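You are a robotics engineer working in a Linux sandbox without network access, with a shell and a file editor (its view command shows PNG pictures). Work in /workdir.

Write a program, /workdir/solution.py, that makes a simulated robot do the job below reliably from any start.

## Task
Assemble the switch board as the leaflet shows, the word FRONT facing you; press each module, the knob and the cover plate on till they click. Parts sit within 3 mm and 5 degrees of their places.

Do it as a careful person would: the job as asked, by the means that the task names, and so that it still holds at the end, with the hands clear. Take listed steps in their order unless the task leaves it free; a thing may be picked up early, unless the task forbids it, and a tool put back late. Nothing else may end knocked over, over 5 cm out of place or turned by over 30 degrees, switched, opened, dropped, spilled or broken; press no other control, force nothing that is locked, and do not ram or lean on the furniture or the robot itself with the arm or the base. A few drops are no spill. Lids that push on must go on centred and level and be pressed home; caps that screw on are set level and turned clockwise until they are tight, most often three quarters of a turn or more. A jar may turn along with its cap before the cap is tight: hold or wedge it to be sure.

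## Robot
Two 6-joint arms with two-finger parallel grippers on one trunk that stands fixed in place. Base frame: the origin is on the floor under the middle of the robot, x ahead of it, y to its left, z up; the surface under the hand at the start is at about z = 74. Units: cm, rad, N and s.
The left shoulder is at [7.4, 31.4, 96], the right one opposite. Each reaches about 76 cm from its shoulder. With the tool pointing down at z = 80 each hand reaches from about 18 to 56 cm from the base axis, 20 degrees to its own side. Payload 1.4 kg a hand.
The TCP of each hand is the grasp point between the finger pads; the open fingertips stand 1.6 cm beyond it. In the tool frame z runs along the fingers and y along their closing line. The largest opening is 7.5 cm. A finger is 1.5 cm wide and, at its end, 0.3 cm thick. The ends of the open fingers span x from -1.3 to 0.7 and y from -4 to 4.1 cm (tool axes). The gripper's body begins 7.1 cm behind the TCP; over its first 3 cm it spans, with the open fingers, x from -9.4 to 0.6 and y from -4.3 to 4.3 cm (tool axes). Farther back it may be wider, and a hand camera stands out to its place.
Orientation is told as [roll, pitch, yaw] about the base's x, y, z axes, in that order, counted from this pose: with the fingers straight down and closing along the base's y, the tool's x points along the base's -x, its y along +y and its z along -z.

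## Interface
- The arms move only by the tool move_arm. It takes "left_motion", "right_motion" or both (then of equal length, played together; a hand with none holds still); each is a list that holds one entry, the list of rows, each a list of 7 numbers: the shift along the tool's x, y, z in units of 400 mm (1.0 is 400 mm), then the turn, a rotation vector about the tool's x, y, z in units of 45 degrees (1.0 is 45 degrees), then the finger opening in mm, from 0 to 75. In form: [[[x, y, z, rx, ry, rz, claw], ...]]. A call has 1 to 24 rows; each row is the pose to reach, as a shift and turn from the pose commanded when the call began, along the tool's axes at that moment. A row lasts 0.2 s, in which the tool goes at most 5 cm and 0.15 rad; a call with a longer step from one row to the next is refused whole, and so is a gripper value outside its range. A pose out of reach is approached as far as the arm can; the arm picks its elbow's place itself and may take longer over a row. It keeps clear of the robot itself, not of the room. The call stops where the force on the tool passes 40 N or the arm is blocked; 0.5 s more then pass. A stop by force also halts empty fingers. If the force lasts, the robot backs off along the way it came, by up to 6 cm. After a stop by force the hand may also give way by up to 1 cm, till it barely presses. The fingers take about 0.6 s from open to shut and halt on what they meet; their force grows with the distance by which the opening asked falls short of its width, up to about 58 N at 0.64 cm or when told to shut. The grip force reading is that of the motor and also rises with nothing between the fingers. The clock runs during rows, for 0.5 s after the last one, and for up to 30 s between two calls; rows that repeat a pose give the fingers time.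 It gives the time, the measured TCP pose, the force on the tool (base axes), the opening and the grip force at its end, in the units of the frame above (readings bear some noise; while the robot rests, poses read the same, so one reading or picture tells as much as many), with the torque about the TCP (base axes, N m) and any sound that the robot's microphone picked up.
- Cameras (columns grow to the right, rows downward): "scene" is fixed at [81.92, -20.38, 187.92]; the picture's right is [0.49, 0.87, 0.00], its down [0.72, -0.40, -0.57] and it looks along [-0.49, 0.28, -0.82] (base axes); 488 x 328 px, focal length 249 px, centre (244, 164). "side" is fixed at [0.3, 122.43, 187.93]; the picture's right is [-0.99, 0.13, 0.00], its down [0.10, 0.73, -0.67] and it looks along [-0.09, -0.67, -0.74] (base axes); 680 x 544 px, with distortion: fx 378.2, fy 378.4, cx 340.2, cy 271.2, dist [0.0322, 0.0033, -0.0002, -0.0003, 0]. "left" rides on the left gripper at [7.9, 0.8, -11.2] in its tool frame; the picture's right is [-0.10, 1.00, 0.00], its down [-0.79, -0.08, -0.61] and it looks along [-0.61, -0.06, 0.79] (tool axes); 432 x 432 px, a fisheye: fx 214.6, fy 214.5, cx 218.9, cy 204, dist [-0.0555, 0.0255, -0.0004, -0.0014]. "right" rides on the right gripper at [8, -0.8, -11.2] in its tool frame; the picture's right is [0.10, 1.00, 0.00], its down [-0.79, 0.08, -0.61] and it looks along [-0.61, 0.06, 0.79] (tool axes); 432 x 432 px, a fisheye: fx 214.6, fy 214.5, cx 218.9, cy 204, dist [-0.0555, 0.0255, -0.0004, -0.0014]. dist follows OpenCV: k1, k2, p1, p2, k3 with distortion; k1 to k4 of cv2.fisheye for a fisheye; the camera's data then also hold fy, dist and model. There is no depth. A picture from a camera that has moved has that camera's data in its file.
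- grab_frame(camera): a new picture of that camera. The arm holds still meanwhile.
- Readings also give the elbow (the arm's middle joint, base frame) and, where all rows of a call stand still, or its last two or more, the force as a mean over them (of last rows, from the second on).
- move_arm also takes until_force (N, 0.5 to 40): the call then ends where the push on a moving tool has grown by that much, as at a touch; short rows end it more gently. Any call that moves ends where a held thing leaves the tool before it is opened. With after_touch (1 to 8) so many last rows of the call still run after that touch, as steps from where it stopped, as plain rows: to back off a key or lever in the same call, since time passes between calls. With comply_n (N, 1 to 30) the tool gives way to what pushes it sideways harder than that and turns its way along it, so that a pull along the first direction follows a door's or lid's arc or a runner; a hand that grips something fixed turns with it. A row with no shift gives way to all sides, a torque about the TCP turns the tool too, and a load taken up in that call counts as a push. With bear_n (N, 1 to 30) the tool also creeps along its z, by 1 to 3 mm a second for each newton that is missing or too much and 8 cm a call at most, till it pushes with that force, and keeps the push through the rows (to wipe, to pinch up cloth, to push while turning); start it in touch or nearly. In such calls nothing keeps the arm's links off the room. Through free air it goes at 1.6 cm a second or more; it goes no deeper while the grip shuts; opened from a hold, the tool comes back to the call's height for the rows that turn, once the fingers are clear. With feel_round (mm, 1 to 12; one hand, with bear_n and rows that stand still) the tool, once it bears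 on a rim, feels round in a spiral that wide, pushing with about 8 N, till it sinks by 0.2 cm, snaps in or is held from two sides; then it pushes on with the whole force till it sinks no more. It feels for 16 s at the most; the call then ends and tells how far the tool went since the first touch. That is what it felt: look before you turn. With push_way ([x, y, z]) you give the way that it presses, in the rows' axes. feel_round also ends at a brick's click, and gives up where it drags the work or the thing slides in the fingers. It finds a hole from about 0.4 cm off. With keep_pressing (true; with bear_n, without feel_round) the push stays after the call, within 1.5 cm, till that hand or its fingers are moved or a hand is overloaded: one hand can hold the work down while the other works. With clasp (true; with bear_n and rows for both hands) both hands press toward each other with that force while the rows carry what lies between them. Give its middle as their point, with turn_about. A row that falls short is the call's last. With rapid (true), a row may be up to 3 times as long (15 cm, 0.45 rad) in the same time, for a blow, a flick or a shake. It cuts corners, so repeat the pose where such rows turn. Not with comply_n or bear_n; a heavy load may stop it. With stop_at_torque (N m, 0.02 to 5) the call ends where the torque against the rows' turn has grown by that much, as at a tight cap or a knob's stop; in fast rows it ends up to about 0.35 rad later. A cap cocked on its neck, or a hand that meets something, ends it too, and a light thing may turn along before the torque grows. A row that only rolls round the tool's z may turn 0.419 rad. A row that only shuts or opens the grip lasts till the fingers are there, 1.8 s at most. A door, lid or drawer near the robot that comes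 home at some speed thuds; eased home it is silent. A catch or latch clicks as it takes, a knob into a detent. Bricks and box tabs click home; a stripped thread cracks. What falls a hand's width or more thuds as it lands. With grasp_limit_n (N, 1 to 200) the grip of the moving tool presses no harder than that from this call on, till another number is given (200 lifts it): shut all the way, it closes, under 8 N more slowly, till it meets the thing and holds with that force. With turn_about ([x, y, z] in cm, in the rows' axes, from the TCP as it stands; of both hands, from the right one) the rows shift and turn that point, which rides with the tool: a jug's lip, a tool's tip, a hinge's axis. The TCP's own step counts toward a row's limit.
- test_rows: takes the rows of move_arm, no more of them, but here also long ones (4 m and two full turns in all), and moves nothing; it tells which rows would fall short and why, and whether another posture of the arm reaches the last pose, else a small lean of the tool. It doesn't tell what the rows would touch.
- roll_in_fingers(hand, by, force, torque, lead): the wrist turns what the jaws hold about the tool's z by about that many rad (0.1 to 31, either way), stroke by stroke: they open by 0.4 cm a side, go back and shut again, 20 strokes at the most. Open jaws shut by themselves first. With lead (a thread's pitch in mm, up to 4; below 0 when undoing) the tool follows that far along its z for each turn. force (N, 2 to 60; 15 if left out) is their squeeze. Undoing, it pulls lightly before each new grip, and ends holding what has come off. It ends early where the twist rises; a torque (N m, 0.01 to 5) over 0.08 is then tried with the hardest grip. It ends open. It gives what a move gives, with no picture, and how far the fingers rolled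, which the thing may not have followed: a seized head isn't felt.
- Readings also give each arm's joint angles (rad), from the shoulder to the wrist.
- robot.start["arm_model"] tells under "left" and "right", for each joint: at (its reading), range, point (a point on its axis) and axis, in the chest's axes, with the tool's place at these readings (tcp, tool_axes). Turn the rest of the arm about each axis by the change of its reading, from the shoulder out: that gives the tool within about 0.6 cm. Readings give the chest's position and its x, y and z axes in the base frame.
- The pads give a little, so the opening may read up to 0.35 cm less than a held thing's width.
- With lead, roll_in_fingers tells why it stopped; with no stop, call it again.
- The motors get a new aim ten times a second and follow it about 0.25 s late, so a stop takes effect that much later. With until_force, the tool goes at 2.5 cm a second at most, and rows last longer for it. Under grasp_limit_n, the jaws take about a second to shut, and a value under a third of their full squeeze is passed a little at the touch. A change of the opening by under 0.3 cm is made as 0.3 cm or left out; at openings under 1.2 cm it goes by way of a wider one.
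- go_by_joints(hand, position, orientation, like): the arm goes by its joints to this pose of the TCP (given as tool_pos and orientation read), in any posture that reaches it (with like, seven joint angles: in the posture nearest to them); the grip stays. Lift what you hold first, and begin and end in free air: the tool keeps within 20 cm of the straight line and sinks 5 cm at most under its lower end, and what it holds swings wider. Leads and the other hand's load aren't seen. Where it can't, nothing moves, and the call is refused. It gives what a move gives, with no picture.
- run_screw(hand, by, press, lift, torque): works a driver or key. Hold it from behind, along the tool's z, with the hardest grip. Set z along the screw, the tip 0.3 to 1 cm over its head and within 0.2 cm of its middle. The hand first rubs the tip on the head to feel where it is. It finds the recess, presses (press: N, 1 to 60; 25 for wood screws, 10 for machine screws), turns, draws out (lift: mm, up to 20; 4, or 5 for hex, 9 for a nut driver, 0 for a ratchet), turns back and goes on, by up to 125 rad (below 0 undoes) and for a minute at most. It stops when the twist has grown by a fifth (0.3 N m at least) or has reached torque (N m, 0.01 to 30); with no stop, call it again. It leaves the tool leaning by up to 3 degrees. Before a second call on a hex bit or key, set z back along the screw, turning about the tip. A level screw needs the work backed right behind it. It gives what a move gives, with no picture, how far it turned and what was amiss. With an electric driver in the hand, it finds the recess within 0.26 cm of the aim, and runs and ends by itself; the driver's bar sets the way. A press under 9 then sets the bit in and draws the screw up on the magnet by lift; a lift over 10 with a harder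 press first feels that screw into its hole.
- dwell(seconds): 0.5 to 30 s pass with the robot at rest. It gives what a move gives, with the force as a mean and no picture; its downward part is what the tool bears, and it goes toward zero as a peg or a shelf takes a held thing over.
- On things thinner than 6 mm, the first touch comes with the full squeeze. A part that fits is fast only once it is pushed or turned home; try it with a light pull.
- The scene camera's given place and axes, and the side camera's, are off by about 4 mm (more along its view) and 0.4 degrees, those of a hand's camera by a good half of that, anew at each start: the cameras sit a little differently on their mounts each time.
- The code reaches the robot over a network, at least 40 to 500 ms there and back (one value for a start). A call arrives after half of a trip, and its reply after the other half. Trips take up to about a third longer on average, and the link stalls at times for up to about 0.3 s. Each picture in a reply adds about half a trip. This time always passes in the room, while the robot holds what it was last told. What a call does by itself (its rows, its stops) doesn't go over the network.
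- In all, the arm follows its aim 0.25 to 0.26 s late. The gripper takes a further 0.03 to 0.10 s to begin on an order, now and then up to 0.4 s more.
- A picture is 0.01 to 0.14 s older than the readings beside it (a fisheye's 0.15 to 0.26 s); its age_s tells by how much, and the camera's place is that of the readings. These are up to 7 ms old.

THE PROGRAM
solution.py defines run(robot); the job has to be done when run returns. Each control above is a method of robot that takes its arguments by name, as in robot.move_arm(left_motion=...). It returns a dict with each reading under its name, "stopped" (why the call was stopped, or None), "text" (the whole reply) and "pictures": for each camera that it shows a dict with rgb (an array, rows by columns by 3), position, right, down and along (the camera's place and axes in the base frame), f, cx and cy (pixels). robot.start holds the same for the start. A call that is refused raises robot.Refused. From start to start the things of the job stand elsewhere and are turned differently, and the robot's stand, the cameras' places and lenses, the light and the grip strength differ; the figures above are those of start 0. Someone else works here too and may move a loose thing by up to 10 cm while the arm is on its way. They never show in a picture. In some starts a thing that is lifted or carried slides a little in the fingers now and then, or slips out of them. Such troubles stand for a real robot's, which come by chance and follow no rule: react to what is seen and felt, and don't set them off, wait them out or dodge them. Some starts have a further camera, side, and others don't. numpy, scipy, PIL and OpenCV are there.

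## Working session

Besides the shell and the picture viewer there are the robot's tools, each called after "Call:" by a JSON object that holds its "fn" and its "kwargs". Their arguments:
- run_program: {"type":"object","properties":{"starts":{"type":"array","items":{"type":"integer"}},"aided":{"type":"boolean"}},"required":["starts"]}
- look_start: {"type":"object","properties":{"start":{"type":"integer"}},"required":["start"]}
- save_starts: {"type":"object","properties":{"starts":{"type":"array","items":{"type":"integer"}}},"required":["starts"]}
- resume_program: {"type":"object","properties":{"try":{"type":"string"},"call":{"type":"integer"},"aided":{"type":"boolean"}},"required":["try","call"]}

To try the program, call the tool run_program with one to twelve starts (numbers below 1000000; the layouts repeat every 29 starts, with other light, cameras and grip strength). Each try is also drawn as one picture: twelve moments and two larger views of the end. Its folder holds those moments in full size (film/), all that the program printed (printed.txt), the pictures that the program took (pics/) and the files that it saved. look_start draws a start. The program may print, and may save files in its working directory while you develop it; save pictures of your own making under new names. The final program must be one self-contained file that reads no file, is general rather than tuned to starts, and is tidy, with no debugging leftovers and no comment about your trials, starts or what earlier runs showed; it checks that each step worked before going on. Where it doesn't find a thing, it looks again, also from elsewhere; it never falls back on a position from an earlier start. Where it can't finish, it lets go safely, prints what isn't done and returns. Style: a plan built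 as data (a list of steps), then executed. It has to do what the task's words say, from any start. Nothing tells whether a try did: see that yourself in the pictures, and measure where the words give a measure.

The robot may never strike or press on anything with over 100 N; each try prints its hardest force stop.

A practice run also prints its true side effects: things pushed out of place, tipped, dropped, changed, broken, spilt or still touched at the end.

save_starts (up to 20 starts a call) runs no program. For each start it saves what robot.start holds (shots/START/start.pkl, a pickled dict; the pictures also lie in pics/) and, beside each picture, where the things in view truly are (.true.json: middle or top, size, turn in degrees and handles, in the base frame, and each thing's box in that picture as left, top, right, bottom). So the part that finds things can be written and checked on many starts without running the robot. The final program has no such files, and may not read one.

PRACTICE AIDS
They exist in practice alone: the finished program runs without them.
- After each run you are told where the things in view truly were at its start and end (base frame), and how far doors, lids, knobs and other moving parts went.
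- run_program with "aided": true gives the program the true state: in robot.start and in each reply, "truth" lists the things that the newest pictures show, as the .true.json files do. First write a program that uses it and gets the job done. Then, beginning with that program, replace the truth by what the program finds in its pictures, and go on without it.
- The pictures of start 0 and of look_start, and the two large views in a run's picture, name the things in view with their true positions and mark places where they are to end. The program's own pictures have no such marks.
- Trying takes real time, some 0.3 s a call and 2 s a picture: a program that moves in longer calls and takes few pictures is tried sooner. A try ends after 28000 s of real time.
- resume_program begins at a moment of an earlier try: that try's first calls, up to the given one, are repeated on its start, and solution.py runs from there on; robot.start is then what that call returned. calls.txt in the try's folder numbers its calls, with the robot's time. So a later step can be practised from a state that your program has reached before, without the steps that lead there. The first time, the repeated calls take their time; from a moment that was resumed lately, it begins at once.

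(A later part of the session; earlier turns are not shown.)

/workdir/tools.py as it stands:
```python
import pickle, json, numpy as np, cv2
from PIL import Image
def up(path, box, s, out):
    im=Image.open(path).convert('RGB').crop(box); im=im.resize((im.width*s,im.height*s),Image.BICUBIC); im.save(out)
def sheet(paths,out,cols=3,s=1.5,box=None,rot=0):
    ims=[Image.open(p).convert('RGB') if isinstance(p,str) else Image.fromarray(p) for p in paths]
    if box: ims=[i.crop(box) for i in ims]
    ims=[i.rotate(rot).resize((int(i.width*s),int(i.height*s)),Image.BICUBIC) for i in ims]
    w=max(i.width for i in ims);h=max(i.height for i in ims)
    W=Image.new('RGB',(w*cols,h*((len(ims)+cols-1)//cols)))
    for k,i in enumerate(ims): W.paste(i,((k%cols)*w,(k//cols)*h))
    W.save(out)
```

```bash
cd /workdir && ls; ls runs 2>/dev/null | tail -20; cat dev/reg.py; cat lg.sh; cat dev/spy.py; cat show.py dev/show.py 2>/dev/null
```

```text
dev
lg.sh
mk.sh
pics
runs
shots
solution.py
src
start0
tools.py
v
023_start89
023_start91
024_start64
025_start118
025_start122
025_start138
025_start146
026_start138
027_start138
028_start138
029_start138
030_start138
031_start138
032_start138
033_start210
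033_start211
033_start212
033_start213
033_start214
033_start215
exec(open('dev/load.py').read())
ims=[]
for run,true in (('033_start212',-159),('033_start213',-160),('033_start214',-90),('033_start210',84),('033_start211',111)):
    Ls=looks(run); c=[]
    for i,l in enumerate(Ls):
        T=[t for t in things_of(l['after']) if t.kind is REGULATOR and t.slack is RESTING]
        if T and T[0].middle[0]>50:
            v=view_of(l); d=np.linalg.norm(v.camera[:3,3]-T[0].middle)
            if v.share_in_sight(T[0])>.7: c.append((d,i,v,T[0]))
    c.sort(key=lambda e:e[0])
    for d,i,v,t in (c[1],c[2],c[len(c)//2]):
        yaw=heading(t.pose[:3,0]); k=round((true-yaw)/90); P=t.pose@pose(about(Z,90*k))
        g=np.linspace(-3,3,240); G=np.stack([*np.meshgrid(g,-g),np.full((240,240),HEAD_TOP)],-1)
        px=v.pixels(apply(P,G)).astype(np.float32); im=cv2.remap(v.rgb,px[...,0],px[...,1],cv2.INTER_CUBIC).copy()
        cv2.putText(im,f'{run[-3:]} #{i} d{d:.0f}',(2,14),0,.5,(255,255,0),1); ims.append(im)
sheet(ims,'v/a.png',6,1)
#!/bin/sh
# unusual lines of a log
for d in /workdir/runs/$1*; do echo "== $d"; grep -v -E "heard: snap|^ *[0-9]+ +(True|off#|press 1)" $d/log.txt | sed -E 's/ +/ /g; s/ (left )?tilt/ t/; s/ merit [0-9.]+//; s/white switch/W/g; s/ call [0-9]+$//; s/(MOUNT [a-zA-Z ]+)\[.*board/\1/' | grep -E "${2:-.}" | cut -c1-${3:-150}; done


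import pickle,time
np.set_printoptions(suppress=True,precision=2,linewidth=200)
LOGF=open('log.txt','w'); REC=open('looks.pkl','wb'); SPY=[]; VERBOSE=[]
def log(*a): print('%4.0f'%SPY[0].clock,*a,file=LOGF,flush=True)
def extra(r): return [l for l in r['text'].split('\n') if not l.startswith(('left_','right_','chest','clock','truth','left joints','right joints','stops so far'))]
def six(M): return np.r_[M[:3,3],np.degrees(turn_vector(M[:3,:3]))]
class Spy:
    def __init__(s,robot): s.r=robot; s.start=robot.start; s.Refused=robot.Refused; s.truth=None; s.pic=None; s.clock=0; s.n=0; s.calls=0; SPY.append(s)
    def __getattr__(s,n):
        f=getattr(s.r,n)
        def g(**k):
            s.calls+=1; r=f(**k); s.clock=r.get('clock',s.clock)
            if n=='grab_frame': s.pic=r['pictures'][k['camera']]; s.truth=r.get('truth')
            if n=='grab_frame' and 'heard' in r['text']: log('   grab',extra(r))
            if n=='move_arm' and (extra(r) or r['stopped'] or VERBOSE): log('   call',s.calls,r['stopped'],[x[:230] for x in extra(r)],r[('left' if 'left_motion' in k else 'right')+'_ft_force'])
            return r
        return g
def _state(things): return [(t.kind.name,t.pose.copy(),t.slack,None if t.shape is t.kind.shape else [tuple(x) for x in t.shape.solids]) for t in things]
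def _wrap(cls,name,f):
    old=getattr(cls,name); setattr(cls,name,lambda *a,**k:f(old,*a,**k))
def _look(old,B,arm,trust_grip=False):
    S=SPY[0]; was=list(B.things); rec=dict(side=arm.side,mount=arm.mount,given=arm.given_mount,wood=arm.wood,tool=arm.tool,gap=arm.gap,before=_state(was),reading=arm.reading,errors=arm.errors.copy(),spread=arm.errors_spread.copy(),first=arm.local_error is None,trust=trust_grip,in_hand=B.in_hand,held=was.index(B.held) if B.held else None,expected={k.name:n for k,n in B.expected.items()})
    v=old(B,arm,trust_grip); pic=dict(S.pic); pic['rgb']=cv2.imencode('.png',pic['rgb'][:280])[1]
    rec.update(pic=pic,truth=S.truth,tool2=v.tool.copy(),after=_state(B.things),clock=S.clock,call=S.calls); pickle.dump(rec,REC); REC.flush()
    ch=['-%s%s'%(t.kind.name,t.middle[:2].round()) for t in was if t not in B.things]+['+%s%s'%(t.kind.name,t.middle[:2].round()) for t in B.things if t not in was]
    d=apart(rec['tool'],v.tool)
    if ch or d[0]>1 or d[1]>3: log('  look#%d'%S.n,'hand %.1f %.1f'%d,*ch)
    S.n+=1; return v
_wrap(Watch,'look',_look)
def _pick(old,B,t,mv):
    log('pick?',t.kind.name,t.middle.round(1),'up',t.pose[2,:3].round(1),mv.arm.side,'tilt %.0f'%math.degrees(math.asin((t.pose@mv.hold.tool)[2,0])),'w',mv.hold.width,'open %.1f'%mv.opening,'merit %.1f'%mv.merit,'last' if mv.target is None else mv.target[:2,3],'#%d call %d'%(SPY[0].n,SPY[0].calls))
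    ok=old(B,t,mv); log('   ',ok,mv.arm.gap,six(B.in_hand@mv.hold.tool) if ok else ''); return ok
_wrap(Bench,'pick',_pick)
_fallen=fallen
def fallen(view,thing,others):
    t=_fallen(view,thing,others); log('fallen',six(thing.pose),t and (six(t.pose),support(view,[t],others))); return t
def _recover(old,B):
    import sys; log('RECOVER #%d call %d'%(SPY[0].n,SPY[0].calls)); return old(B)
_wrap(Bench,'recover',_recover)
def _trouble(s,*a): log('TROUBLE',*a); Exception.__init__(s,*a)
Trouble.__init__=_trouble
def _press(old,arm,tool,forces):
    n=SPY[0].calls; r=old(arm,tool,forces); log('press',arm.clicks,SPY[0].calls-n-1,six(inverse(tool)@arm.tool)); return r
_wrap(Arm,'press',_press)
_off=off_place
def off_place(bench,thing,step):
    if reach2d(thing.middle,bench.board.middle)<11: log('   off#%d'%(SPY[0].n-1),six(inverse(bench.board.pose@step.place)@thing.pose))
    return _off(bench,thing,step)
def _mount(old,B,t,place):
    log('MOUNT',t.kind.name,six(inverse(B.board.pose@place)@t.pose),'board',six(B.board.pose)[[0,1,5]],'#%d call %d'%(SPY[0].n,SPY[0].calls)); return old(B,t,place)
_wrap(Bench,'mount',_mount)
_run=run
def run(robot):
    t0=time.process_time(); _run(Spy(robot)); log('END cpu %.0f'%(time.process_time()-t0))
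exec(open('dev/load.py').read())
Ls=looks(sys.argv[1]); ims=[]; idx=list(map(int,sys.argv[2].split(','))); s=float(sys.argv[3]) if len(sys.argv)>3 else 1.2
box=(0,0,432,270) if s<2 else (80,20,352,250)
for i in idx:
    l=Ls[i]; v=View(l['pic'],l['mount'],l['tool2'],l['gap'],l['wood']); im=draw(v,things_of(l['after']) if len(sys.argv)<5 else [],s,box,False).copy()
    cv2.putText(im,f"{i} t={l['clock']:.0f}",(5,20),0,.6,(255,255,0),2); ims.append(im)
sheet(ims,'v/a.png',min(len(ims),int(1600/ims[0].shape[1])),1)
```

```bash
cd /workdir && cat src/f0_watch.py src/e_grasp.py
```

```text
# ---------------------------------------------------------------- keeping track of the things

def lookout(x, y, yaw, tilt):
    """The pose of the tool that has its camera high over a point."""
    rotation = about(Z, yaw) @ about(Y, -tilt) @ FINGERS_DOWN
    return pose(rotation, (x, y, 101) - rotation @ (7.9, 0, -11.2))


LOOKOUTS = [("left", lookout(34, 22, 0, 22)), ("left", lookout(34, 6, -35, 20)), ("left", lookout(24, 8, -45, 0)),
            ("left", lookout(24, 32, 0, 0)), ("left", lookout(36, 42, -15, 20)), ("left", lookout(44, 28, -10, 35)),
            ("right", lookout(35, -28, 0, 20)), ("right", lookout(28, -10, 40, 15)), ("right", lookout(24, -32, 0, 0))]
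FIRST_LOOKOUTS = LOOKOUTS[:4] + LOOKOUTS[6:8]


class Watch:
    """The two arms, and what their cameras have shown of the things on the table."""

    def __init__(self, robot, kinds):
        self.left, self.right = Arm(robot, "left"), Arm(robot, "right")
        self.things, self.expected, self.board_shape = [], Counter([*TRAYS, *kinds]), FRAME.shape
        self.held, self.in_hand, self.seated, self.busy, self.lost_at, self.given_up = None, None, None, None, None, []

    def others(self, thing):
        return [other for other in self.things if other is not thing]

    def known(self, kind):
        return [thing for thing in self.things if thing.kind is kind]

    def missing(self):
        return [kind for kind, count in self.expected.items() if len(self.known(kind)) < count]

    def models(self, search, own=None):
        """The looks of the missing things that a search is for, and of one more kind."""
        return [Thing(kind, shape=self.board_shape if kind is FRAME else None)
                for kind in search.kinds if kind is own or kind in self.missing()]

    def travel(self, arm, tool):
        if self.busy is not arm:
            self.park(self.right if arm is self.left else self.left)
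            self.busy = arm
        load = apply(self.in_hand, self.held.shape.points[::7]) if self.held else None
        travel(arm, tool, self.others(self.held), load)

    def park(self, arm):
        side = 1 if arm is self.left else -1
        travel(arm, pose(about(Z, 20 * side) @ FINGERS_DOWN, (28, 44 * side, 96)), self.things)

    def calibrate(self, arm, tray):
        """Learn how a hand truly leans from the outline of a tray below it."""
        view, search, tries = arm.view(), SEARCH_FOR[tray], []
        expected, spread = view.tool, arm.doubt(view.tool)[0]
        for pitch in (0, -0.07, 0.07):
            view.tool = start = nudged(expected, spread[4] / spread[4, 4] * pitch)
            for spot in odd_spots(view, search, [])[:2]:
                view.tool = start
                guess = guesses(view, search, [Thing(tray, slack=ANYWHERE)], [], spot)[0]
                after = fit(view, [guess], spread, (18, *WIDE_FIT))
                tries.append((*rating(view, guess, []), guess, view.tool, after))
        _, believable, guess, found, after = max(tries, key=lambda entry: entry[0], default=[None] * 5)
        if believable:
            arm.learn(expected, found, after)
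            self.things.append(Thing(tray, guess.pose))
        return believable

    def check_grip(self, arm):
        if self.held and arm.gap < 0.7:
            lost, self.held = self.held, None
            self.things, self.lost_at = self.others(lost), arm.tool[:3, 3]
            if lost.kind is COVER:
                found = fallen(arm.view(), lost.at(arm.tool @ self.in_hand), self.things)
                self.things += [found] if found else []
            raise Trouble(f"the {lost.kind.name} slipped out of the fingers")

    def look(self, arm, trust_grip=False):
        """Take a picture, and bring the hand's pose and the list of things up to date."""
        self.check_grip(arm)
        view = arm.view()
        if self.held:
            self.held.pose = view.tool @ self.in_hand
        shown = [thing for thing in self.things
                 if view.share_in_sight(thing) > 0.2 and not (trust_grip and thing is self.held)]
        expected, doubted = view.tool, []
        if shown:
            hidden = [thing for thing in self.things if thing not in shown]
            doubted, spread = align(view, shown, hidden, arm.doubt(expected)[0], arm.local_error is None)
            arm.learn(expected, view.tool, spread)
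        if self.held in shown:
            self.in_hand = inverse(view.tool) @ self.held.pose
        elif self.held:
            self.held.pose = view.tool @ self.in_hand
        self.revise(view, doubted)
        return view

    def revise(self, view, doubted):
        """Check on the things that are in doubt, and search the picture for those that are missing."""
        if any(kind in SQUARE_MODULES for kind in self.missing()):
            doubted += [thing for thing in self.things if thing.kind in SQUARE_MODULES and thing not in doubted]
        for thing in doubted:
            self.identify(view, thing)
        for search in SEARCHES[1:]:
            self.discover(view, search)

    def discover(self, view, search):
        tried = []
        while len(tried) < 20 and (models := self.models(search)):
            spots = [spot for spot in odd_spots(view, search, self.things) if all(reach2d(spot, old) > 1.2 for old in tried)]
            if not spots:
                return
            tried.append(spots[0])
            if models[0].kind in PARTS and COVER_TRAY in bases_under(spots[0], self.things):
                continue
            if view.overlooks(models[0].at(resting(models[0].kind, UPRIGHT, spots[0], TABLE))):
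                thing = recognise(view, models, self.things, spots[0])
                self.things += [thing] if thing and view.overlooks(thing) else []

    def identify(self, view, thing):
        """Where a thing is well in sight, find anew what it is and how it lies, or strike it off if it is gone."""
        others = self.others(thing)
        (count,), (supported,) = support(view, [thing], others)
        if thing is self.held or not view.overlooks(thing) or count < 0.2 * len(thing.shape.points):
            return
        models = self.models(SEARCH_FOR[thing.kind], thing.kind)
        rival = recognise(view, models, others, thing.middle) if thing is not self.seated else None
        if rival is None:
            total, area = gain(view, thing, others)
            if total < 0.6 * area and thing.kind is not COVER or supported < 0.55 * LEAST_SUPPORT[thing.kind]:
                self.things, self.lost_at = others, thing.middle
        elif alike(rival, thing):
            thing.pose = min(twins(rival), key=lambda twin: apart(twin, thing.pose)[1])
        elif (rival.kind in SQUARE_MODULES and thing.kind in SQUARE_MODULES and rival.pose[2, 2] > 0.9
              or rating(view, rival, others)[0] > 1.05 * rating(view, thing, others)[0]):
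            self.things = [*others, rival]

    def survey(self, lookouts):
        for side, tool in lookouts:
            arm, tray = (self.left, MODULE_TRAY) if side == "left" else (self.right, COVER_TRAY)
            if self.held and arm is not self.busy:
                continue
            arm.opening = arm.opening if self.held else WIDE_OPEN
            self.travel(arm, tool)
            if self.known(tray) or self.calibrate(arm, tray):
                self.look(arm)

    def find(self, kind):
        """The things of a kind; if anything has gone missing, look round, first where it was lost."""
        near = (40, 20) if self.lost_at is None else self.lost_at
        if not self.known(kind) or not self.held and self.missing() != self.given_up:
            for entry in sorted(LOOKOUTS, key=lambda entry: reach2d(entry[1][:3, 3], near)):
                if not self.known(kind) or not self.held and self.missing():
                    self.survey([entry])
            self.given_up = self.missing()
        if not self.known(kind):
            raise Trouble(f"the {kind.name} is nowhere to be seen")
        return self.known(kind)

# ---------------------------------------------------------------- choosing grasps and ways

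Hold = namedtuple("Hold", "tool width merit")
Move = namedtuple("Move", "merit arm hold opening target")
Margins = namedtuple("Margins", "floor things joints")
MARGINS = [Margins(0.3, 0.5, 0.2), Margins(0.25, 0.3, 0.14), Margins(0.08, 0.1, 0.08)]
GRAZING = [Margins(-0.2, -0.15, 0.05), Margins(-0.2, -0.5, 0.03)]
HOVER = 5.0
CAMERA, WRIST = (8.5, 0, -11.7), (-4.4, 0, -16.6)
PLAYS = (0.6, 0.9, 1.4, 2.2)
BODY_FRONT, WORK_AREA_END = 17.0, 72.0
APPROACH_ANGLES = [sign * angle for angle in (0, 10, 20, 30, 40, 55, 65, 75, 85) for sign in (1, -1)][1:]


def hold_of(grip, sign, angle, depth, merit=0.0):
    """The tool's pose on a thing: closing along a grip's axis, the fingertips some depth past its point."""
    way = about(grip.axis, angle) @ (X if grip.axis[2] else -Z)
    axes = np.array([np.cross(sign * grip.axis, way), sign * grip.axis, way]).T
    return Hold(pose(axes, grip.point + axes @ (0.1, 0, depth - FINGERTIP)), grip.width, merit)


def all_holds(kind):
    return [hold_of(grip, sign, angle + half_turn, depth, depth - grip.depths[0])
            for grip in kind.grips for depth in grip.depths
            for sign in (1, -1) for angle in APPROACH_ANGLES for half_turn in (0, 180)]


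@functools.cache
def hand_points(gap):
    """Points on the fingers, the gripper's body, the camera and the wrist, and the room that each one needs."""
    points = [(x, y, -7.1) for x in np.linspace(-9.6, 0.6, 5) for y in np.linspace(-4.3, 4.3, 5)]
    for side in (-1, 1):
        sections = finger_sections(gap, side)
        for lower, upper, spacing in zip(sections, sections[1:], (0.5, 0.75, 1, 1.6)):
            for section in np.linspace(lower, upper, round(1.6 / spacing), endpoint=False):
                count = 2 + int(np.ptp(section[:, 0]) / spacing)
                points += list(np.linspace(section[:2], section[2:], count).reshape(-1, 3))
    points = np.array([*points, (4, 0, -11.7), CAMERA, WRIST])
    return points, 0.05 * (FINGERTIP - points[:, 2]) + np.r_[np.zeros(len(points) - 2), 1.5, 1.5]


def room(tools, gap, things, load=None, floor=TABLE):
    """For each pose of the tool, how far the hand and its load keep from the table, the robot and the things."""
    points, needs = hand_points(round(gap, 1))
    if load is not None:
        points, needs = np.vstack([points, load]), np.r_[needs, np.full(len(load), 0.7)]
    tools = np.asarray(tools)
    points = points @ tools[:, :3, :3].transpose(0, 2, 1) + tools[:, None, :3, 3]
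    distance = np.min([points[..., 2] - floor, points[..., 0] - BODY_FRONT, WORK_AREA_END - points[..., 0]], axis=0)
    for thing in things:
        local = apply(inverse(thing.pose), points)
        near = (np.abs(local - thing.shape.middle) < thing.shape.bounds[1] - thing.shape.middle + 3).all(-1)
        if near.any():
            distance[near] = np.minimum(distance[near], thing.shape.bulk.distance(local[near]))
    return (distance - needs).min(1)


class Router:
    """Finds a way for a thing, on which it is set down and taken anew as often as need be.

    The way ends with the thing at a goal pose or, where last holds are given, in one of them.
    Misses are poses of the tool at which a grasp has failed."""

    def __init__(self, thing, others, arms, margins, misses, goal=None, last_holds=()):
        self.thing, self.others, self.arms, self.margins = thing, others, arms, margins
        self.misses, self.goal = misses, goal
        self.holds, self.last_count = [*last_holds, *all_holds(thing.kind)], len(last_holds)
        self.tools = np.array([hold.tool for hold in self.holds])

    def from_above(self, place):
        """Which holds close sideways and come from above."""
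        up = place[2, :3] @ self.tools[:, :3, :3]
        return (np.abs(up[:, 1]) < 0.2) & (up[:, 0] > -0.87) & (up[:, 0] < 0.6) & (up[:, 2] < 0)

    def rate(self, arm, place, numbers):
        """Merit and opening of those holds that the arm can take on the thing at a place."""
        by_width, rated = {}, {}
        for number in numbers:
            tool = place @ self.tools[number]
            margin = arm.margin(tool)
            margin = min(margin, arm.margin(shifted(tool, HOVER * Z))) if margin > self.margins.joints else margin
            if margin > self.margins.joints:
                by_width.setdefault(self.holds[number].width, []).append((number, tool, margin))
        trays = [thing for thing in self.others if not thing.kind.grips]
        loose = [thing for thing in self.others if thing.kind.grips]
        for width, group in by_width.items():
            tools = [tool for _, tool, _ in group]
            below, beside = room(tools, width, trays), room(tools, width, loose, floor=0)
            for opening in (min(width + play, WIDE_OPEN) for play in PLAYS):
                below = np.minimum(below, room(tools, opening, trays))
                beside = np.minimum(beside, room(tools, opening, loose, floor=0))
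                own = room(tools, opening, [self.thing.at(place)], floor=0)
                around = np.minimum(beside, own)
                for index in np.flatnonzero((below > self.margins.floor) & (around > self.margins.things) & (own > 0)):
                    number, tool, margin = group[index]
                    merit = (self.holds[number].merit + 2 * min(below[index], 0.6) + 3 * min(around[index], 0.9)
                             + 2 * min(margin, 0.45) - 1.5 * tool[2, 2]
                             - 2 * sum(np.less(apart(tool, miss), (2, 35)).all() for miss in self.misses))
                    rated[number] = max((merit, opening), rated.get(number, ()))
        return rated

    def best_move(self, place, targets):
        """The best move to one of the targets, given as (pose, merit); with no targets, into a last hold."""
        for arm in self.arms if targets else self.arms[:1]:
            fitting = [self.from_above(target) for target, _ in targets] or [np.arange(len(self.holds)) < self.last_count]
            starts = self.rate(arm, place, np.flatnonzero(self.from_above(place) & np.any(fitting, axis=0)))
            best = sorted(starts, key=lambda number: -starts[number][0])[:40]
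            moves = [] if targets else [Move(starts[n][0], arm, self.holds[n], starts[n][1], None) for n in best]
            for (target, worth), fits in zip(targets, fitting):
                moves += [Move(starts[n][0] + (merit + worth) / 2, arm, self.holds[n], starts[n][1], target)
                          for n, (merit, _) in self.rate(arm, target, [n for n in best if fits[n]]).items()]
            if moves:
                return max(moves, key=lambda move: move.merit)
        return None

    def stations(self, rest, spot):
        """The free poses of the thing at a spot on the table, in one of its rests."""
        places = [resting(self.thing.kind, about(Z, yaw) @ rest, spot, TABLE) for yaw in range(0, 360, 30)]
        return [place for place in places if keeps_clear(self.thing.at(place), self.others)]

    def first_move(self, spot):
        """The first move of the shortest way by a spot on the table, or None."""
        targets, rests = [] if self.goal is None else [(self.goal, 0)], self.thing.kind.rests
        while not (move := self.best_move(self.thing.pose, targets)) and spot:
            onward = [[(station, step.merit) for station in self.stations(rest, spot)
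                       if (step := self.best_move(station, targets))] for rest in rests]
            targets, rests = sum(onward, []), [rest for rest, found in zip(rests, onward) if not found]
            if not targets:
                return None
        return move


def keeps_clear(thing, others, margin=0.5):
    points = apply(thing.pose, thing.shape.points[::3])
    return all(other.shape.distance(apply(inverse(other.pose), points)).min() > margin for other in others
               if reach2d(other.middle, thing.middle) < other.shape.radius + thing.shape.radius + 1)


def travel(arm, goal, things, load=None, pace=0.9):
    """Go to a pose through free air, in an arch that is high enough."""
    arm.renew_aim()
    arm.local_error = None
    if arm.margin(goal) < 0:
        raise Trouble(f"a pose is out of the {arm.side} arm's reach")
    start, shares = arm.true_pose(arm.aim), np.linspace(0, 1, 17)[1:]
    by_joints = [arm.angles(start) + share * (arm.angles(goal) - arm.angles(start)) for share in shares]
    turns = [arm.tool_at(angles)[:3, :3] for angles in by_joints]
    wanted, ways = min(1.0, 0.8 * room([start, goal], arm.opening, things, load).min()), []
    for arch in (0, 1.5, 3, 5, 8, 12):
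        way = []
        for share, rotation, plain in zip(shares, turns, by_joints):
            lift = arch * min(1, 5 * share, 5 * (1 - share))
            angles = arm.angles(pose(rotation, (1 - share) * start[:3, 3] + share * goal[:3, 3] + lift * Z))
            way.append(angles if arm.model.margin(angles) > 0 else plain)
        clear = room([arm.tool_at(angles) for angles in way], arm.opening, things, load).min()
        ways.append((clear, way))
        if clear >= wanted:
            break
    path = arm.eased(max(ways, key=lambda entry: entry[0])[1], pace)
    arm.send(path + [path[-1]] * 2)
```

```bash
cd /workdir && ls shots | head -50; ls shots/0 shots/0/pics; python3 -c "
import json,glob
for f in sorted(glob.glob('shots/0/pics/*scene*.true.json')):
    for t in json.load(open(f)) if isinstance(json.load(open(f)),list) else json.load(open(f)).get('things',[]): print(t)
"; cat dev/load.py; ls runs/033_start212 runs/033_start212/film
```

```text
0
1
10
11
12
13
14
15
16
17
18
19
2
20
21
22
23
24
25
26
27
28
3
4
5
6
7
8
9
shots/0:
pics
start.pkl

shots/0/pics:
000_left.json
000_left.png
000_left.true.json
000_right.json
000_right.png
000_right.true.json
000_scene.json
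000_scene.png
000_scene.true.json
000_side.json
000_side.png
000_side.true.json
{'name': 'switch board frame', 'centre': [55.9, 6.1, 76.0], 'size': [17.0, 15.2, 4.0], 'yaw': -7.0, 'tilt': 0, 'foot_top_z': [74.0, 78.0], 'box': [245, 218, 292, 268]}
{'name': 'white switch module', 'centre': [52.8, 34.8, 76.1], 'size': [2.2, 4.5, 3.5], 'yaw': -90.0, 'tilt': 0, 'foot_top_z': [74.4, 77.9], 'box': [310, 202, 319, 213]}
{'name': 'white switch module', 'centre': [31.5, 44.0, 75.1], 'size': [2.2, 4.5, 3.5], 'yaw': 68.0, 'tilt': 85, 'foot_top_z': [73.8, 76.3], 'box': [298, 165, 307, 174]}
{'name': 'black blank module', 'centre': [44.6, 28.8, 76.0], 'size': [2.2, 4.5, 3.3], 'yaw': -90.0, 'tilt': 0, 'foot_top_z': [74.4, 77.7], 'box': [290, 194, 299, 205]}
{'name': 'white switch module', 'centre': [50.8, 21.5, 75.5], 'size': [2.2, 4.5, 3.5], 'yaw': 45.0, 'tilt': 85, 'foot_top_z': [74.2, 76.7], 'box': [285, 212, 294, 223]}
{'name': 'fan regulator module', 'centre': [61.4, 41.2, 76.5], 'size': [4.4, 4.5, 4.3], 'yaw': 147.0, 'tilt': 0, 'foot_top_z': [74.4, 78.7], 'box': [331, 210, 343, 221]}
{'name': 'green pilot light module', 'centre': [44.6, 22.8, 76.0], 'size': [2.2, 4.5, 3.3], 'yaw': -90.0, 'tilt': 0, 'foot_top_z': [74.4, 77.7], 'box': [280, 200, 289, 210]}
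{'name': 'red switch module', 'centre': [52.8, 28.8, 76.1], 'size': [2.2, 4.5, 3.5], 'yaw': -90.0, 'tilt': 0, 'foot_top_z': [74.4, 77.9], 'box': [300, 207, 310, 218]}
{'name': 'three-pin outlet module', 'centre': [61.0, 31.3, 76.0], 'size': [4.4, 4.5, 3.3], 'yaw': -90.0, 'tilt': 0, 'foot_top_z': [74.4, 77.7], 'box': [313, 218, 327, 232]}
{'name': 'white switch module', 'centre': [44.6, 34.8, 76.1], 'size': [2.2, 4.5, 3.5], 'yaw': -90.0, 'tilt': 0, 'foot_top_z': [74.4, 77.9], 'box': [300, 189, 309, 200]}
{'name': 'black blank module', 'centre': [52.8, 40.8, 76.0], 'size': [2.2, 4.5, 3.3], 'yaw': -90.0, 'tilt': 0, 'foot_top_z': [74.4, 77.7], 'box': [319, 196, 329, 207]}
{'name': 'round fan knob', 'centre': [59.5, 20.3, 75.2], 'size': [2.7, 2.7, 1.7], 'yaw': 59.0, 'tilt': 0, 'foot_top_z': [74.4, 76.1], 'box': [295, 231, 301, 238]}
{'name': 'brown cover plate', 'centre': [52.3, -20.5, 76.6], 'size': [18.8, 17.0, 0.8], 'yaw': -95.0, 'tilt': 0, 'foot_top_z': [76.2, 77.0], 'box': [184, 238, 239, 296]}
{'name': 'cover tray', 'centre': [52.3, -20.5, 75.1], 'size': [25.0, 25.0, 2.2], 'yaw': -95.0, 'tilt': 0, 'foot_top_z': [74.0, 76.2], 'box': [176, 230, 248, 309]}
{'name': 'yellow t-shirt', 'centre': [40.4, 81.7, 76.8], 'corners': [[38.5, 93.8, 77.7], [30.9, 81.6, 75.0], [42.6, 71.9, 76.9], [46.9, 89.1, 74.2]], 'top_z': 82.1, 'own_corners': [[38.1, 76.6, 74.1], [32.6, 86.8, 74.2], [32.2, 86.1, 74.2], [45.1, 79.3, 74.1]], 'lies_open': 0.19, 'neck': [46.2, 86.5, 74.5], 'box': [350, 138, 384, 168]}
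{'name': 'module tray', 'centre': [52.8, 31.8, 74.7], 'size': [27.0, 25.0, 1.4], 'yaw': -90.0, 'tilt': 0, 'foot_top_z': [74.0, 75.4], 'box': [273, 181, 346, 247]}
import glob
for f in sorted(glob.glob('/workdir/src/*.py'))+['/workdir/dev/devlib.py']: exec(compile(open(f).read(),f,'exec'))
import sys; sys.path.insert(0,'/workdir')
from tools import sheet
KINDS={k.name:k for k in NAMES.values()}
def looks(run):
    import os
    f=open((glob.glob(f'/workdir/runs/{run}*')[0] if not os.path.isdir(run) else run)+'/looks.pkl','rb'); out=[]
    while 1:
        try:
            out.append(pickle.load(f)); p=out[-1]['pic']
            if p['rgb'].ndim<3: p['rgb']=np.pad(cv2.imdecode(p['rgb'],1),((0,152),(0,0),(0,0)))
        except Exception: return out
def things_of(state):
    out=[]
    for n,p,s,so in state:
        t=Thing(KINDS[n],p.copy(),[x for x in (RESTING,IN_HAND,ANYHOW,s) if x==s][0]); out.append(t)
        if so: t.shape=Shape([Solid(*x) for x in so],.3)
    return out
def six(M): return np.r_[M[:3,3],np.degrees(turn_vector(M[:3,:3]))]
def info(v,t,o):
    g,a=gain(v,t,o); return '%s@%s up%s sup %.2f gain %.2f area %d share %.2f rating %.0f'%(t.kind.name,t.middle.round(1),t.pose[2,:3].round(1),support(v,[t],o)[1][0],g/max(a,1),a,v.share_in_sight(t),rating(v,t,o)[0])
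def view_of(l,key='tool2'): return View(l['pic'],l['mount'],l[key],l['gap'],l['wood'])
runs/033_start212:
calls.txt
film
film.png
log.txt
looks.pkl
pics
printed.txt
solution.py

runs/033_start212/film:
00_0s.png
01_33s.png
02_57s.png
03_93s.png
04_126s.png
05_161s.png
06_208s.png
07_262s.png
08_325s.png
09_450s.png
10_557s.png
11_677s.png
```

```bash
cd /workdir && ./lg.sh 033_start212 'regulator|TROUBLE|press|RECOVER' 170 | head -60; ./lg.sh 033_start215 'regulator|TROUBLE|press|RECOVER' 170 | head -60;  ./lg.sh 033_start213 'regulator|TROUBLE|press|RECOVER' 170 | head -40
```

```text
== /workdir/runs/033_start212
 7 look#0 hand 0.1 0.1 +frame[56. 0.] +W[49. 28.] +blank[47. 22.] +outlet[66. 25.] +fan regulator[65. 36.] +W[49. 34.] +pilot light[51. 14.] +W[59. 17.] +red switch[58. 2
 370 pick? fan regulator [65.3 35.9 76.6] up [0. 0. 1.] t -40 w 4.44 open 6.6 [34. 30.] #61
 405 pick? fan regulator [34. 30.1 76.2] up [ 0. -0. 1.] t 0 w 4.5 open 6.7 last #68
 461 TROUBLE the left arm was stopped short
 463 press 0 7 [-0.05 -0.21 -2.16 0.22 0.13 0.33]
 465 TROUBLE the fan regulator did not click
 465 RECOVER #77
 487 TROUBLE the left arm was stopped short
 488 press 0 8 [-0.12 -0.03 -2.72 -0.11 -0.2 0.14]
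 490 TROUBLE the fan regulator did not click
 490 RECOVER #79
 493 pick? fan regulator [35.2 2.4 79.8] up [-0. 0.1 1. ] t 0 w 4.5 open 6.7 last #79
 543 TROUBLE the left arm was stopped short
 544 press 0 7 [-0.05 -0.14 -2.13 -0.08 0.24 0.26]
 546 TROUBLE the fan regulator did not click
 546 RECOVER #89
 569 TROUBLE the left arm was stopped short
 570 press 0 8 [-0.14 -0.03 -2.8 -0.14 -0.18 -0.05]
 572 TROUBLE the fan regulator did not click
 572 RECOVER #91
 575 pick? fan regulator [35.3 2.3 79.8] up [0. 0.1 1. ] t -0 w 4.5 open 6.7 last #91
 639 TROUBLE the left arm was stopped short
 640 press 0 7 [ 0.02 -0.18 -2.14 -0.14 0.39 0.12]
 642 TROUBLE the fan regulator did not click
 642 RECOVER #105
 663 TROUBLE the left arm was stopped short
 665 press 0 7 [-0.11 -0.03 -2.77 -0.19 -0.37 0.11]
 667 TROUBLE the fan regulator did not click
 667 RECOVER #107
== /workdir/runs/033_start215
 8 look#0 hand 0.0 0.1 +frame[53. -3.] +W[44. 24.] +W[43. 31.] +outlet[63. 24.] +W[46. 18.] +red switch[55. 17.] +pilot light[45. 13.] +blank[55. 33.] +fan regulator[62. 
 468 pick? fan regulator [61.8 30.9 76.6] up [0. 0. 1.] t -20 w 4.44 open 6.6 [32.1 30. ] #80
 503 pick? fan regulator [32.1 29.8 76.2] up [-0. -0. 1.] t -0 w 4.5 open 6.7 last #87
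 565 press 0 9 [ -2.19 2.32 -10.82 -10.62 -4.12 0.9 ]
 569 TROUBLE the fan regulator did not click
 569 RECOVER #96
 572 TROUBLE the left arm was stopped short
 593 TROUBLE the left arm was stopped short
 594 press 0 7 [-0.12 0.02 -2.67 -0.36 -0.16 0.24]
 597 TROUBLE the fan regulator did not click
 597 RECOVER #98
 599 pick? fan regulator [34.7 1.9 79.2] up [-0. 0.1 1. ] t 0 w 4.5 open 5.9 last #98
 655 press 0 9 [ -2.08 2.38 -10.77 -10.5 -4.21 0.94]
 658 TROUBLE the fan regulator did not click
 658 RECOVER #108
 662 TROUBLE the left arm was stopped short
 683 TROUBLE the left arm was stopped short
 684 press 0 7 [-0.17 0.08 -2.64 -0.43 -0.32 0.17]
 686 TROUBLE the fan regulator did not click
 686 RECOVER #110
 689 pick? fan regulator [34.6 1.9 79.4] up [-0. 0.1 1. ] t 1 w 4.5 open 6.7 last #110
 748 TROUBLE the fan regulator won't go into its slot
 748 RECOVER #128
 760 look#129 hand 0.1 0.1 -fan regulator[35. 2.]
 776 look#131 hand 0.4 0.6 +fan regulator[34. 1.]
 776 pick? fan regulator [34. 1. 79.7] up [0. 0.1 1. ] t -0 w 4.5 open 6.7 last #132
 789 look#132 hand 0.1 0.2 -fan regulator[34. 1.]
 805 look#134 hand 0.0 0.3 +fan regulator[34. 1.]
 805 pick? fan regulator [33.9 1.1 79.7] up [0. 0.1 1. ] t -0 w 4.5 open 6.7 last #135
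 818 look#135 hand 0.1 0.2 -fan regulator[34. 1.]
 873 TROUBLE the fan regulator is nowhere to be seen
 873 RECOVER #145
== /workdir/runs/033_start213
 8 look#0 hand 0.1 0.1 +frame[58. -5.] +W[44. 31.] +W[46. 22.] +outlet[62. 21.] +fan regulator[59. 28.] +pilot light[48. 10.] +W[54. 12.] +red switch[53. 18.] +W[53. 24.]
 494 pick? fan regulator [58.8 27.8 76.6] up [-0. 0. 1.] t -20 w 4.44 open 6.6 [31.14 30. ] #80
 534 pick? fan regulator [31.1 29.8 76.2] up [ 0. -0. 1.] t 0 w 4.5 open 6.7 last #87
 611 TROUBLE the fan regulator won't go into its slot
 611 RECOVER #104
 614 TROUBLE a pose is out of the left arm's reach
 614 RECOVER #104
 616 TROUBLE a pose is out of the left arm's reach
 616 RECOVER #104
 619 TROUBLE a pose is out of the left arm's reach
 619 RECOVER #104
 623 TROUBLE a pose is out of the left arm's reach
 623 RECOVER #104
 626 TROUBLE a pose is out of the left arm's reach
 626 RECOVER #104
 629 TROUBLE a pose is out of the left arm's reach
 629 RECOVER #104
 632 TROUBLE a pose is out of the left arm's reach
 632 RECOVER #104
 634 TROUBLE a pose is out of the left arm's reach
 634 RECOVER #104
 637 TROUBLE a pose is out of the left arm's reach
 637 RECOVER #104
 640 TROUBLE a pose is out of the left arm's reach
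 640 RECOVER #104
 642 TROUBLE a pose is out of the left arm's reach
```

```bash
cd /workdir && for d in runs/025* runs/033* runs/024* runs/023*; do echo "== $d"; grep -A3 -E "pick\? (fan regulator|outlet)" $d/log.txt | grep -E "pick\? (fan|outlet)|True" | sed -E 's/ +/ /g' | cut -c1-120 | grep -A1 -E "pick\? (fan|outlet)" | grep -v '^--'; done
```

```text
== runs/025_start118
 413 pick? fan regulator [60.3 24.3 76.6] up [0. 0. 1.] left tilt -31 w 4.44 open 6.6 merit 12.3 [32.44 30. ] #74 call 2
 433 True 4.35 [-0.04 0.02 -0.19 -0.1 0.09 0.02]
 446 pick? fan regulator [32.6 30.1 76.1] up [0. 0. 1.] left tilt 0 w 4.5 open 6.7 merit 6.3 last #81 call 245
 464 True 4.41 [-0.01 0. 0.06 0.51 -0.8 -0.04]
 725 pick? outlet [62. 16.4 76. ] up [0. 0. 1.] left tilt -31 w 4.44 open 5.8 merit 11.3 [32.16 30. ] #133 call 407
 743 True 4.35 [-0. 0.01 -0.28 0. 0.58 0.06]
 756 pick? outlet [32.4 30.1 75.6] up [0. 0. 1.] left tilt -0 w 4.5 open 6.7 merit 6.3 last #140 call 426
 771 True 4.41 [ 0.09 0. -0.18 0.17 -0.65 0.15]
== runs/025_start122
 428 pick? fan regulator [61.3 25. 76.5] up [0. 0. 1.] left tilt -30 w 4.44 open 6.6 merit 12.3 [32.3 30. ] #66 call 204
 447 True 4.33 [-0.05 0.01 -0.05 0.14 -0.9 -0.09]
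 462 pick? fan regulator [32.4 30.1 76.2] up [0. 0. 1.] left tilt 0 w 4.5 open 6.7 merit 6.3 last #72 call 221
 481 True 4.41 [ 0.01 0.03 -0.14 -0.07 -0.94 -0.04]
 807 pick? outlet [61.5 16.1 76. ] up [0. 0. 1.] left tilt -31 w 4.44 open 6.6 merit 12.3 [32.05 30. ] #128 call 390
 826 True 4.37 [ 0.13 0.04 -0.11 -0.11 1.01 0.27]
 841 pick? outlet [32.3 30.4 75.6] up [-0. 0. 1.] left tilt 0 w 4.5 open 6.7 merit 6.3 last #134 call 407
 860 True 4.41 [ 0.02 0.01 -0.06 -0.38 -0.41 0. ]
== runs/025_start138
 413 pick? fan regulator [61.2 24.5 76.6] up [0. 0. 1.] left tilt -30 w 4.44 open 6.6 merit 12.3 [32.1 30. ] #78 call 23
 428 True 4.35 [-0.18 0.03 -0.4 0.14 0.93 -0.1 ]
 441 pick? fan regulator [32.2 29.8 76.2] up [0. 0. 1.] left tilt 0 w 4.5 open 6.7 merit 6.3 last #84 call 255
 456 True 4.42 [-0. 0.02 -0.09 0.02 -0.74 0.37]
 494 pick? outlet [61.2 15.8 76. ] up [-0. 0. 1.] left tilt -30 w 4.44 open 5.0 merit 7.1 [48. 50.] #93 call 287
 528 True 4.35 [ 0.12 0.01 -0.21 0.03 0.89 0.07]
 807 pick? outlet [48.3 50. 75.6] up [0. 0. 1.] left tilt -0 w 4.5 open 6.7 merit 6.1 last #147 call 445
 826 True 4.4 [-0.03 -0.01 -0.22 -0.16 -0.99 0.12]
== runs/025_start146
 466 pick? fan regulator [61.4 29.9 76.5] up [-0. 0. 1.] left tilt -21 w 4.44 open 6.6 merit 12.3 [32.18 30. ] #75 call 
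 483 True 4.33 [ 0.21 0.02 -0.1 0.29 -1.89 0. ]
 498 pick? fan regulator [32.3 29.9 76.2] up [0. 0. 1.] left tilt 0 w 4.5 open 6.7 merit 6.3 last #81 call 248
 515 True 4.41 [ 0.06 0.01 -0.2 -0.11 0.18 0.17]
 698 pick? outlet [61.7 21.2 76. ] up [0. 0. 1.] left tilt -31 w 4.44 open 6.6 merit 12.3 [32.27 30. ] #114 call 354
 715 True 4.33 [ 0.01 0.01 -0.29 -0.04 0.96 -0.01]
 729 pick? outlet [32.6 30. 75.6] up [0. 0. 1.] left tilt -0 w 4.5 open 6.7 merit 6.3 last #120 call 371
 747 True 4.41 [-0.01 -0.01 -0.12 0.37 -0.79 -0.11]
== runs/033_start210
 588 pick? fan regulator [59.1 27. 76.6] up [0. 0. 1.] left tilt -31 w 4.44 open 6.6 merit 12.3 [32.02 30. ] #97 call 28
 604 True 4.34 [-0. -0.02 0.02 -0.05 -0.62 0.09]
 618 pick? fan regulator [32. 30. 76.1] up [0. 0. 1.] left tilt 0 w 4.5 open 6.7 merit 6.3 last #103 call 305
 636 True 4.42 [-0. 0. 0.01 0.04 -0.34 0.07]
 868 pick? outlet [60.7 17.8 76. ] up [-0. -0. 1.] left tilt -31 w 4.44 open 6.6 merit 12.2 [32.06 30. ] #143 call 431
 887 True 4.34 [-0.07 0.04 -0.31 0.21 0.81 -0.3 ]
 902 pick? outlet [32.2 30. 75.6] up [ 0. -0. 1.] left tilt -0 w 4.5 open 6.7 merit 6.3 last #149 call 448
 920 True 4.42 [ 0.06 -0.01 -0.09 0.14 -0.57 0.31]
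== runs/033_start211
 453 pick? fan regulator [60.5 23.9 76.6] up [0. 0. 1.] left tilt -20 w 4.44 open 6.6 merit 12.2 [32.15 30. ] #81 call 2
 470 True 4.36 [-0.09 0.01 -0.26 0.27 1.18 0.06]
 483 pick? fan regulator [32.3 30. 76.1] up [0. 0. 1.] left tilt 0 w 4.5 open 6.7 merit 6.3 last #87 call 264
 499 True 4.42 [ 0.01 0.01 -0.09 0.02 -0.82 0.29]
 759 pick? outlet [61.9 15.9 76. ] up [0. 0. 1.] left tilt -31 w 4.44 open 6.6 merit 12.3 [32.12 30. ] #138 call 423
 778 True 4.36 [-0.1 0.02 -0.21 0.16 0.19 -0.13]
 791 pick? outlet [32.3 29.8 75.6] up [-0. 0. 1.] left tilt 0 w 4.5 open 6.7 merit 6.3 last #145 call 442
 807 True 4.42 [ 0.07 0.01 -0.1 -0.05 -0.13 0.19]
== runs/033_start212
 370 pick? fan regulator [65.3 35.9 76.6] up [0. 0. 1.] left tilt -40 w 4.44 open 6.6 merit 12.1 [34. 30.] #61 call 192
 391 True 4.41 [-0.01 0.01 0.01 -0.14 0.25 0.3 ]
 405 pick? fan regulator [34. 30.1 76.2] up [ 0. -0. 1.] left tilt 0 w 4.5 open 6.7 merit 6.3 last #68 call 211
 421 True 4.37 [ 0.11 -0. 0.01 0.19 -2.17 0.29]
 493 pick? fan regulator [35.2 2.4 79.8] up [-0. 0.1 1. ] left tilt 0 w 4.5 open 6.7 merit 6.3 last #79 call 264
 508 True 4.45 [-0.02 0.02 -0.01 -0.56 -0.28 0.34]
 575 pick? fan regulator [35.3 2.3 79.8] up [0. 0.1 1. ] left tilt -0 w 4.5 open 6.7 merit 6.3 last #91 call 318
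 591 True 4.37 [ 0.02 -0. -0.08 0.21 0.49 0.22]
== runs/033_start213
 494 pick? fan regulator [58.8 27.8 76.6] up [-0. 0. 1.] left tilt -20 w 4.44 open 6.6 merit 12.5 [31.14 30. ] #80 call 
 518 True 4.41 [ 0.02 0.01 0.02 -0.48 1.58 0.15]
 534 pick? fan regulator [31.1 29.8 76.2] up [ 0. -0. 1.] left tilt 0 w 4.5 open 6.7 merit 6.3 last #87 call 257
 553 True 4.38 [ 0.06 0.01 -0.23 -0.11 -0.74 0.32]
== runs/033_start214
 414 pick? fan regulator [61.3 29.4 76.5] up [0. 0. 1.] left tilt -30 w 4.44 open 6.6 merit 12.3 [32.1 30. ] #72 call 22
 433 True 4.35 [-0.25 -0.01 -0.29 0.12 -0.14 -0.12]
 446 pick? fan regulator [32. 30. 76.1] up [-0. 0. 1.] left tilt -0 w 4.5 open 6.7 merit 6.3 last #79 call 245
 462 True 4.41 [ 0.02 0.01 -0.13 -0. -0.74 0.02]
 608 pick? outlet [61.4 20.9 76. ] up [-0. 0. 1.] left tilt -31 w 4.44 open 6.6 merit 12.3 [32.14 30. ] #106 call 338
 623 True 4.34 [ 0.22 0. -0.07 -0.01 0.6 0.2 ]
 636 pick? outlet [32.3 30. 75.6] up [0. 0. 1.] left tilt -0 w 4.5 open 6.7 merit 6.3 last #112 call 355
 652 True 4.41 [-0.04 -0.01 -0.2 -0.04 0.22 -0.14]
== runs/033_start215
 468 pick? fan regulator [61.8 30.9 76.6] up [0. 0. 1.] left tilt -20 w 4.44 open 6.6 merit 12.1 [32.1 30. ] #80 call 24
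 489 True 4.41 [-0.08 -0.01 -0.16 -0.11 -1.31 0.25]
 503 pick? fan regulator [32.1 29.8 76.2] up [-0. -0. 1.] left tilt -0 w 4.5 open 6.7 merit 6.3 last #87 call 265
 519 True 4.37 [ 0.13 -0. -0.09 0.15 -3.19 -0.04]
 599 pick? fan regulator [34.7 1.9 79.2] up [-0. 0.1 1. ] left tilt 0 w 4.5 open 5.9 merit 5.3 last #98 call 319
 614 True 4.41 [ 0.05 -0.04 0.06 -0.28 -1.37 0.69]
 689 pick? fan regulator [34.6 1.9 79.4] up [-0. 0.1 1. ] left tilt 1 w 4.5 open 6.7 merit 5.6 last #110 call 374
 704 True 4.35 [ 0.05 0.01 0.1 -0.26 -0.88 0.09]
 776 pick? fan regulator [34. 1. 79.7] up [0. 0.1 1. ] left tilt -0 w 4.5 open 6.7 merit 6.3 last #132 call 428
 805 pick? fan regulator [33.9 1.1 79.7] up [0. 0.1 1. ] left tilt -0 w 4.5 open 6.7 merit 6.3 last #135 call 437
== runs/024_start64
== runs/023_start64
 457 pick? fan regulator [61.2 25.1 76.5] up [-0. 0. 1.] left tilt -31 w 4.44 open 6.6 merit 12.3 [31.81 30. ] #68 call 
 476 True 4.35 [-0.05 0.01 -0.12 -0.02 -0.04 0.37]
 492 pick? fan regulator [31.8 30.2 76.2] up [0. 0. 1.] left tilt 0 w 4.5 open 6.7 merit 6.3 last #74 call 227
 510 True 4.42 [-0.12 -0. -0.14 -0.09 0.26 0.11]
 847 pick? outlet [61.3 16.4 76. ] up [0. 0. 1.] left tilt -31 w 4.44 open 6.6 merit 12.3 [31.92 30. ] #129 call 397
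 866 True 4.35 [ 0.15 0.01 0.02 0.08 1.07 -0.13]
 881 pick? outlet [32.2 30.2 75.6] up [0. 0. 1.] left tilt -0 w 4.5 open 6.7 merit 6.3 last #135 call 414
 904 True 4.42 [ 0. -0.01 -0.05 0.18 -0.28 0.07]
== runs/023_start80
 470 pick? fan regulator [61. 24.8 76.6] up [0. 0. 1.] left tilt -30 w 4.44 open 6.6 merit 12.3 [31.91 30. ] #83 call 25
 486 True 4.34 [ 0.06 0. -0.07 0.15 -0.19 -0.27]
 499 pick? fan regulator [32.2 29.9 76.2] up [0. 0. 1.] left tilt 0 w 4.5 open 6.7 merit 6.3 last #89 call 269
 515 True 4.43 [ 0.02 0.02 -0.16 0.32 -1.09 0.08]
 553 pick? outlet [61.2 16.2 76. ] up [-0. 0. 1.] left tilt -30 w 4.44 open 5.3 merit 7.4 [34. 50.] #98 call 300
 577 True 4.37 [ 0.09 0.01 -0.08 -0.15 0.83 0.18]
== runs/023_start89
 450 pick? fan regulator [60.7 23.9 76.5] up [0. 0. 1.] left tilt 30 w 4.5 open 6.7 merit 11.9 [32.66 30. ] #74 call 229
 472 pick? fan regulator [55.6 24.6 76.6] up [-0. 0. 1.] left tilt -0 w 4.5 open 6.7 merit 5.8 last #76 call 236
 491 True 4.41 [ 0.06 0.01 0.19 -0.31 -1.15 0.11]
 782 pick? outlet [61.7 16.2 76. ] up [0. 0. 1.] left tilt -30 w 4.44 open 6.6 merit 12.3 [32.54 30. ] #128 call 399
 802 True 4.34 [-0.31 0. -0.19 -0.09 -0.46 -0.09]
 816 pick? outlet [32.7 29.9 75.6] up [0. 0. 1.] left tilt -0 w 4.5 open 6.7 merit 6.3 last #135 call 418
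 832 True 4.41 [ 0.03 -0.01 -0.03 0.07 -0.52 0.12]
== runs/023_start91
 592 pick? fan regulator [61.4 33.4 76.5] up [-0. 0. 1.] left tilt -20 w 4.44 open 6.6 merit 12.5 [31.46 30. ] #87 call 
 609 True 4.34 [-0.22 -0. -0.1 -0.01 0.37 0.19]
 625 pick? fan regulator [31.5 30.1 76.2] up [0. 0. 1.] left tilt 0 w 4.5 open 6.7 merit 6.3 last #93 call 285
 644 True 4.4 [-0.22 0.01 -0.05 -0.16 2.8 -0.17]
 918 pick? outlet [60.7 24.7 76. ] up [-0. 0. 1.] left tilt -21 w 4.44 open 6.6 merit 12.5 [31.19 30. ] #136 call 421
 939 True 4.34 [-0.14 -0.01 0.16 -0.05 -0.54 0.11]
 954 pick? outlet [31.3 30. 75.6] up [0. 0. 1.] left tilt -0 w 4.5 open 6.7 merit 6.3 last #143 call 439
 977 True 4.4 [-0.03 -0.01 -0.09 -0.17 0.5 -0.08]
```

```bash
cd /workdir && python3 dev/show.py 033_start212 64,65,66,67,70,71 2.5 raw
```

```text
(no output)
```

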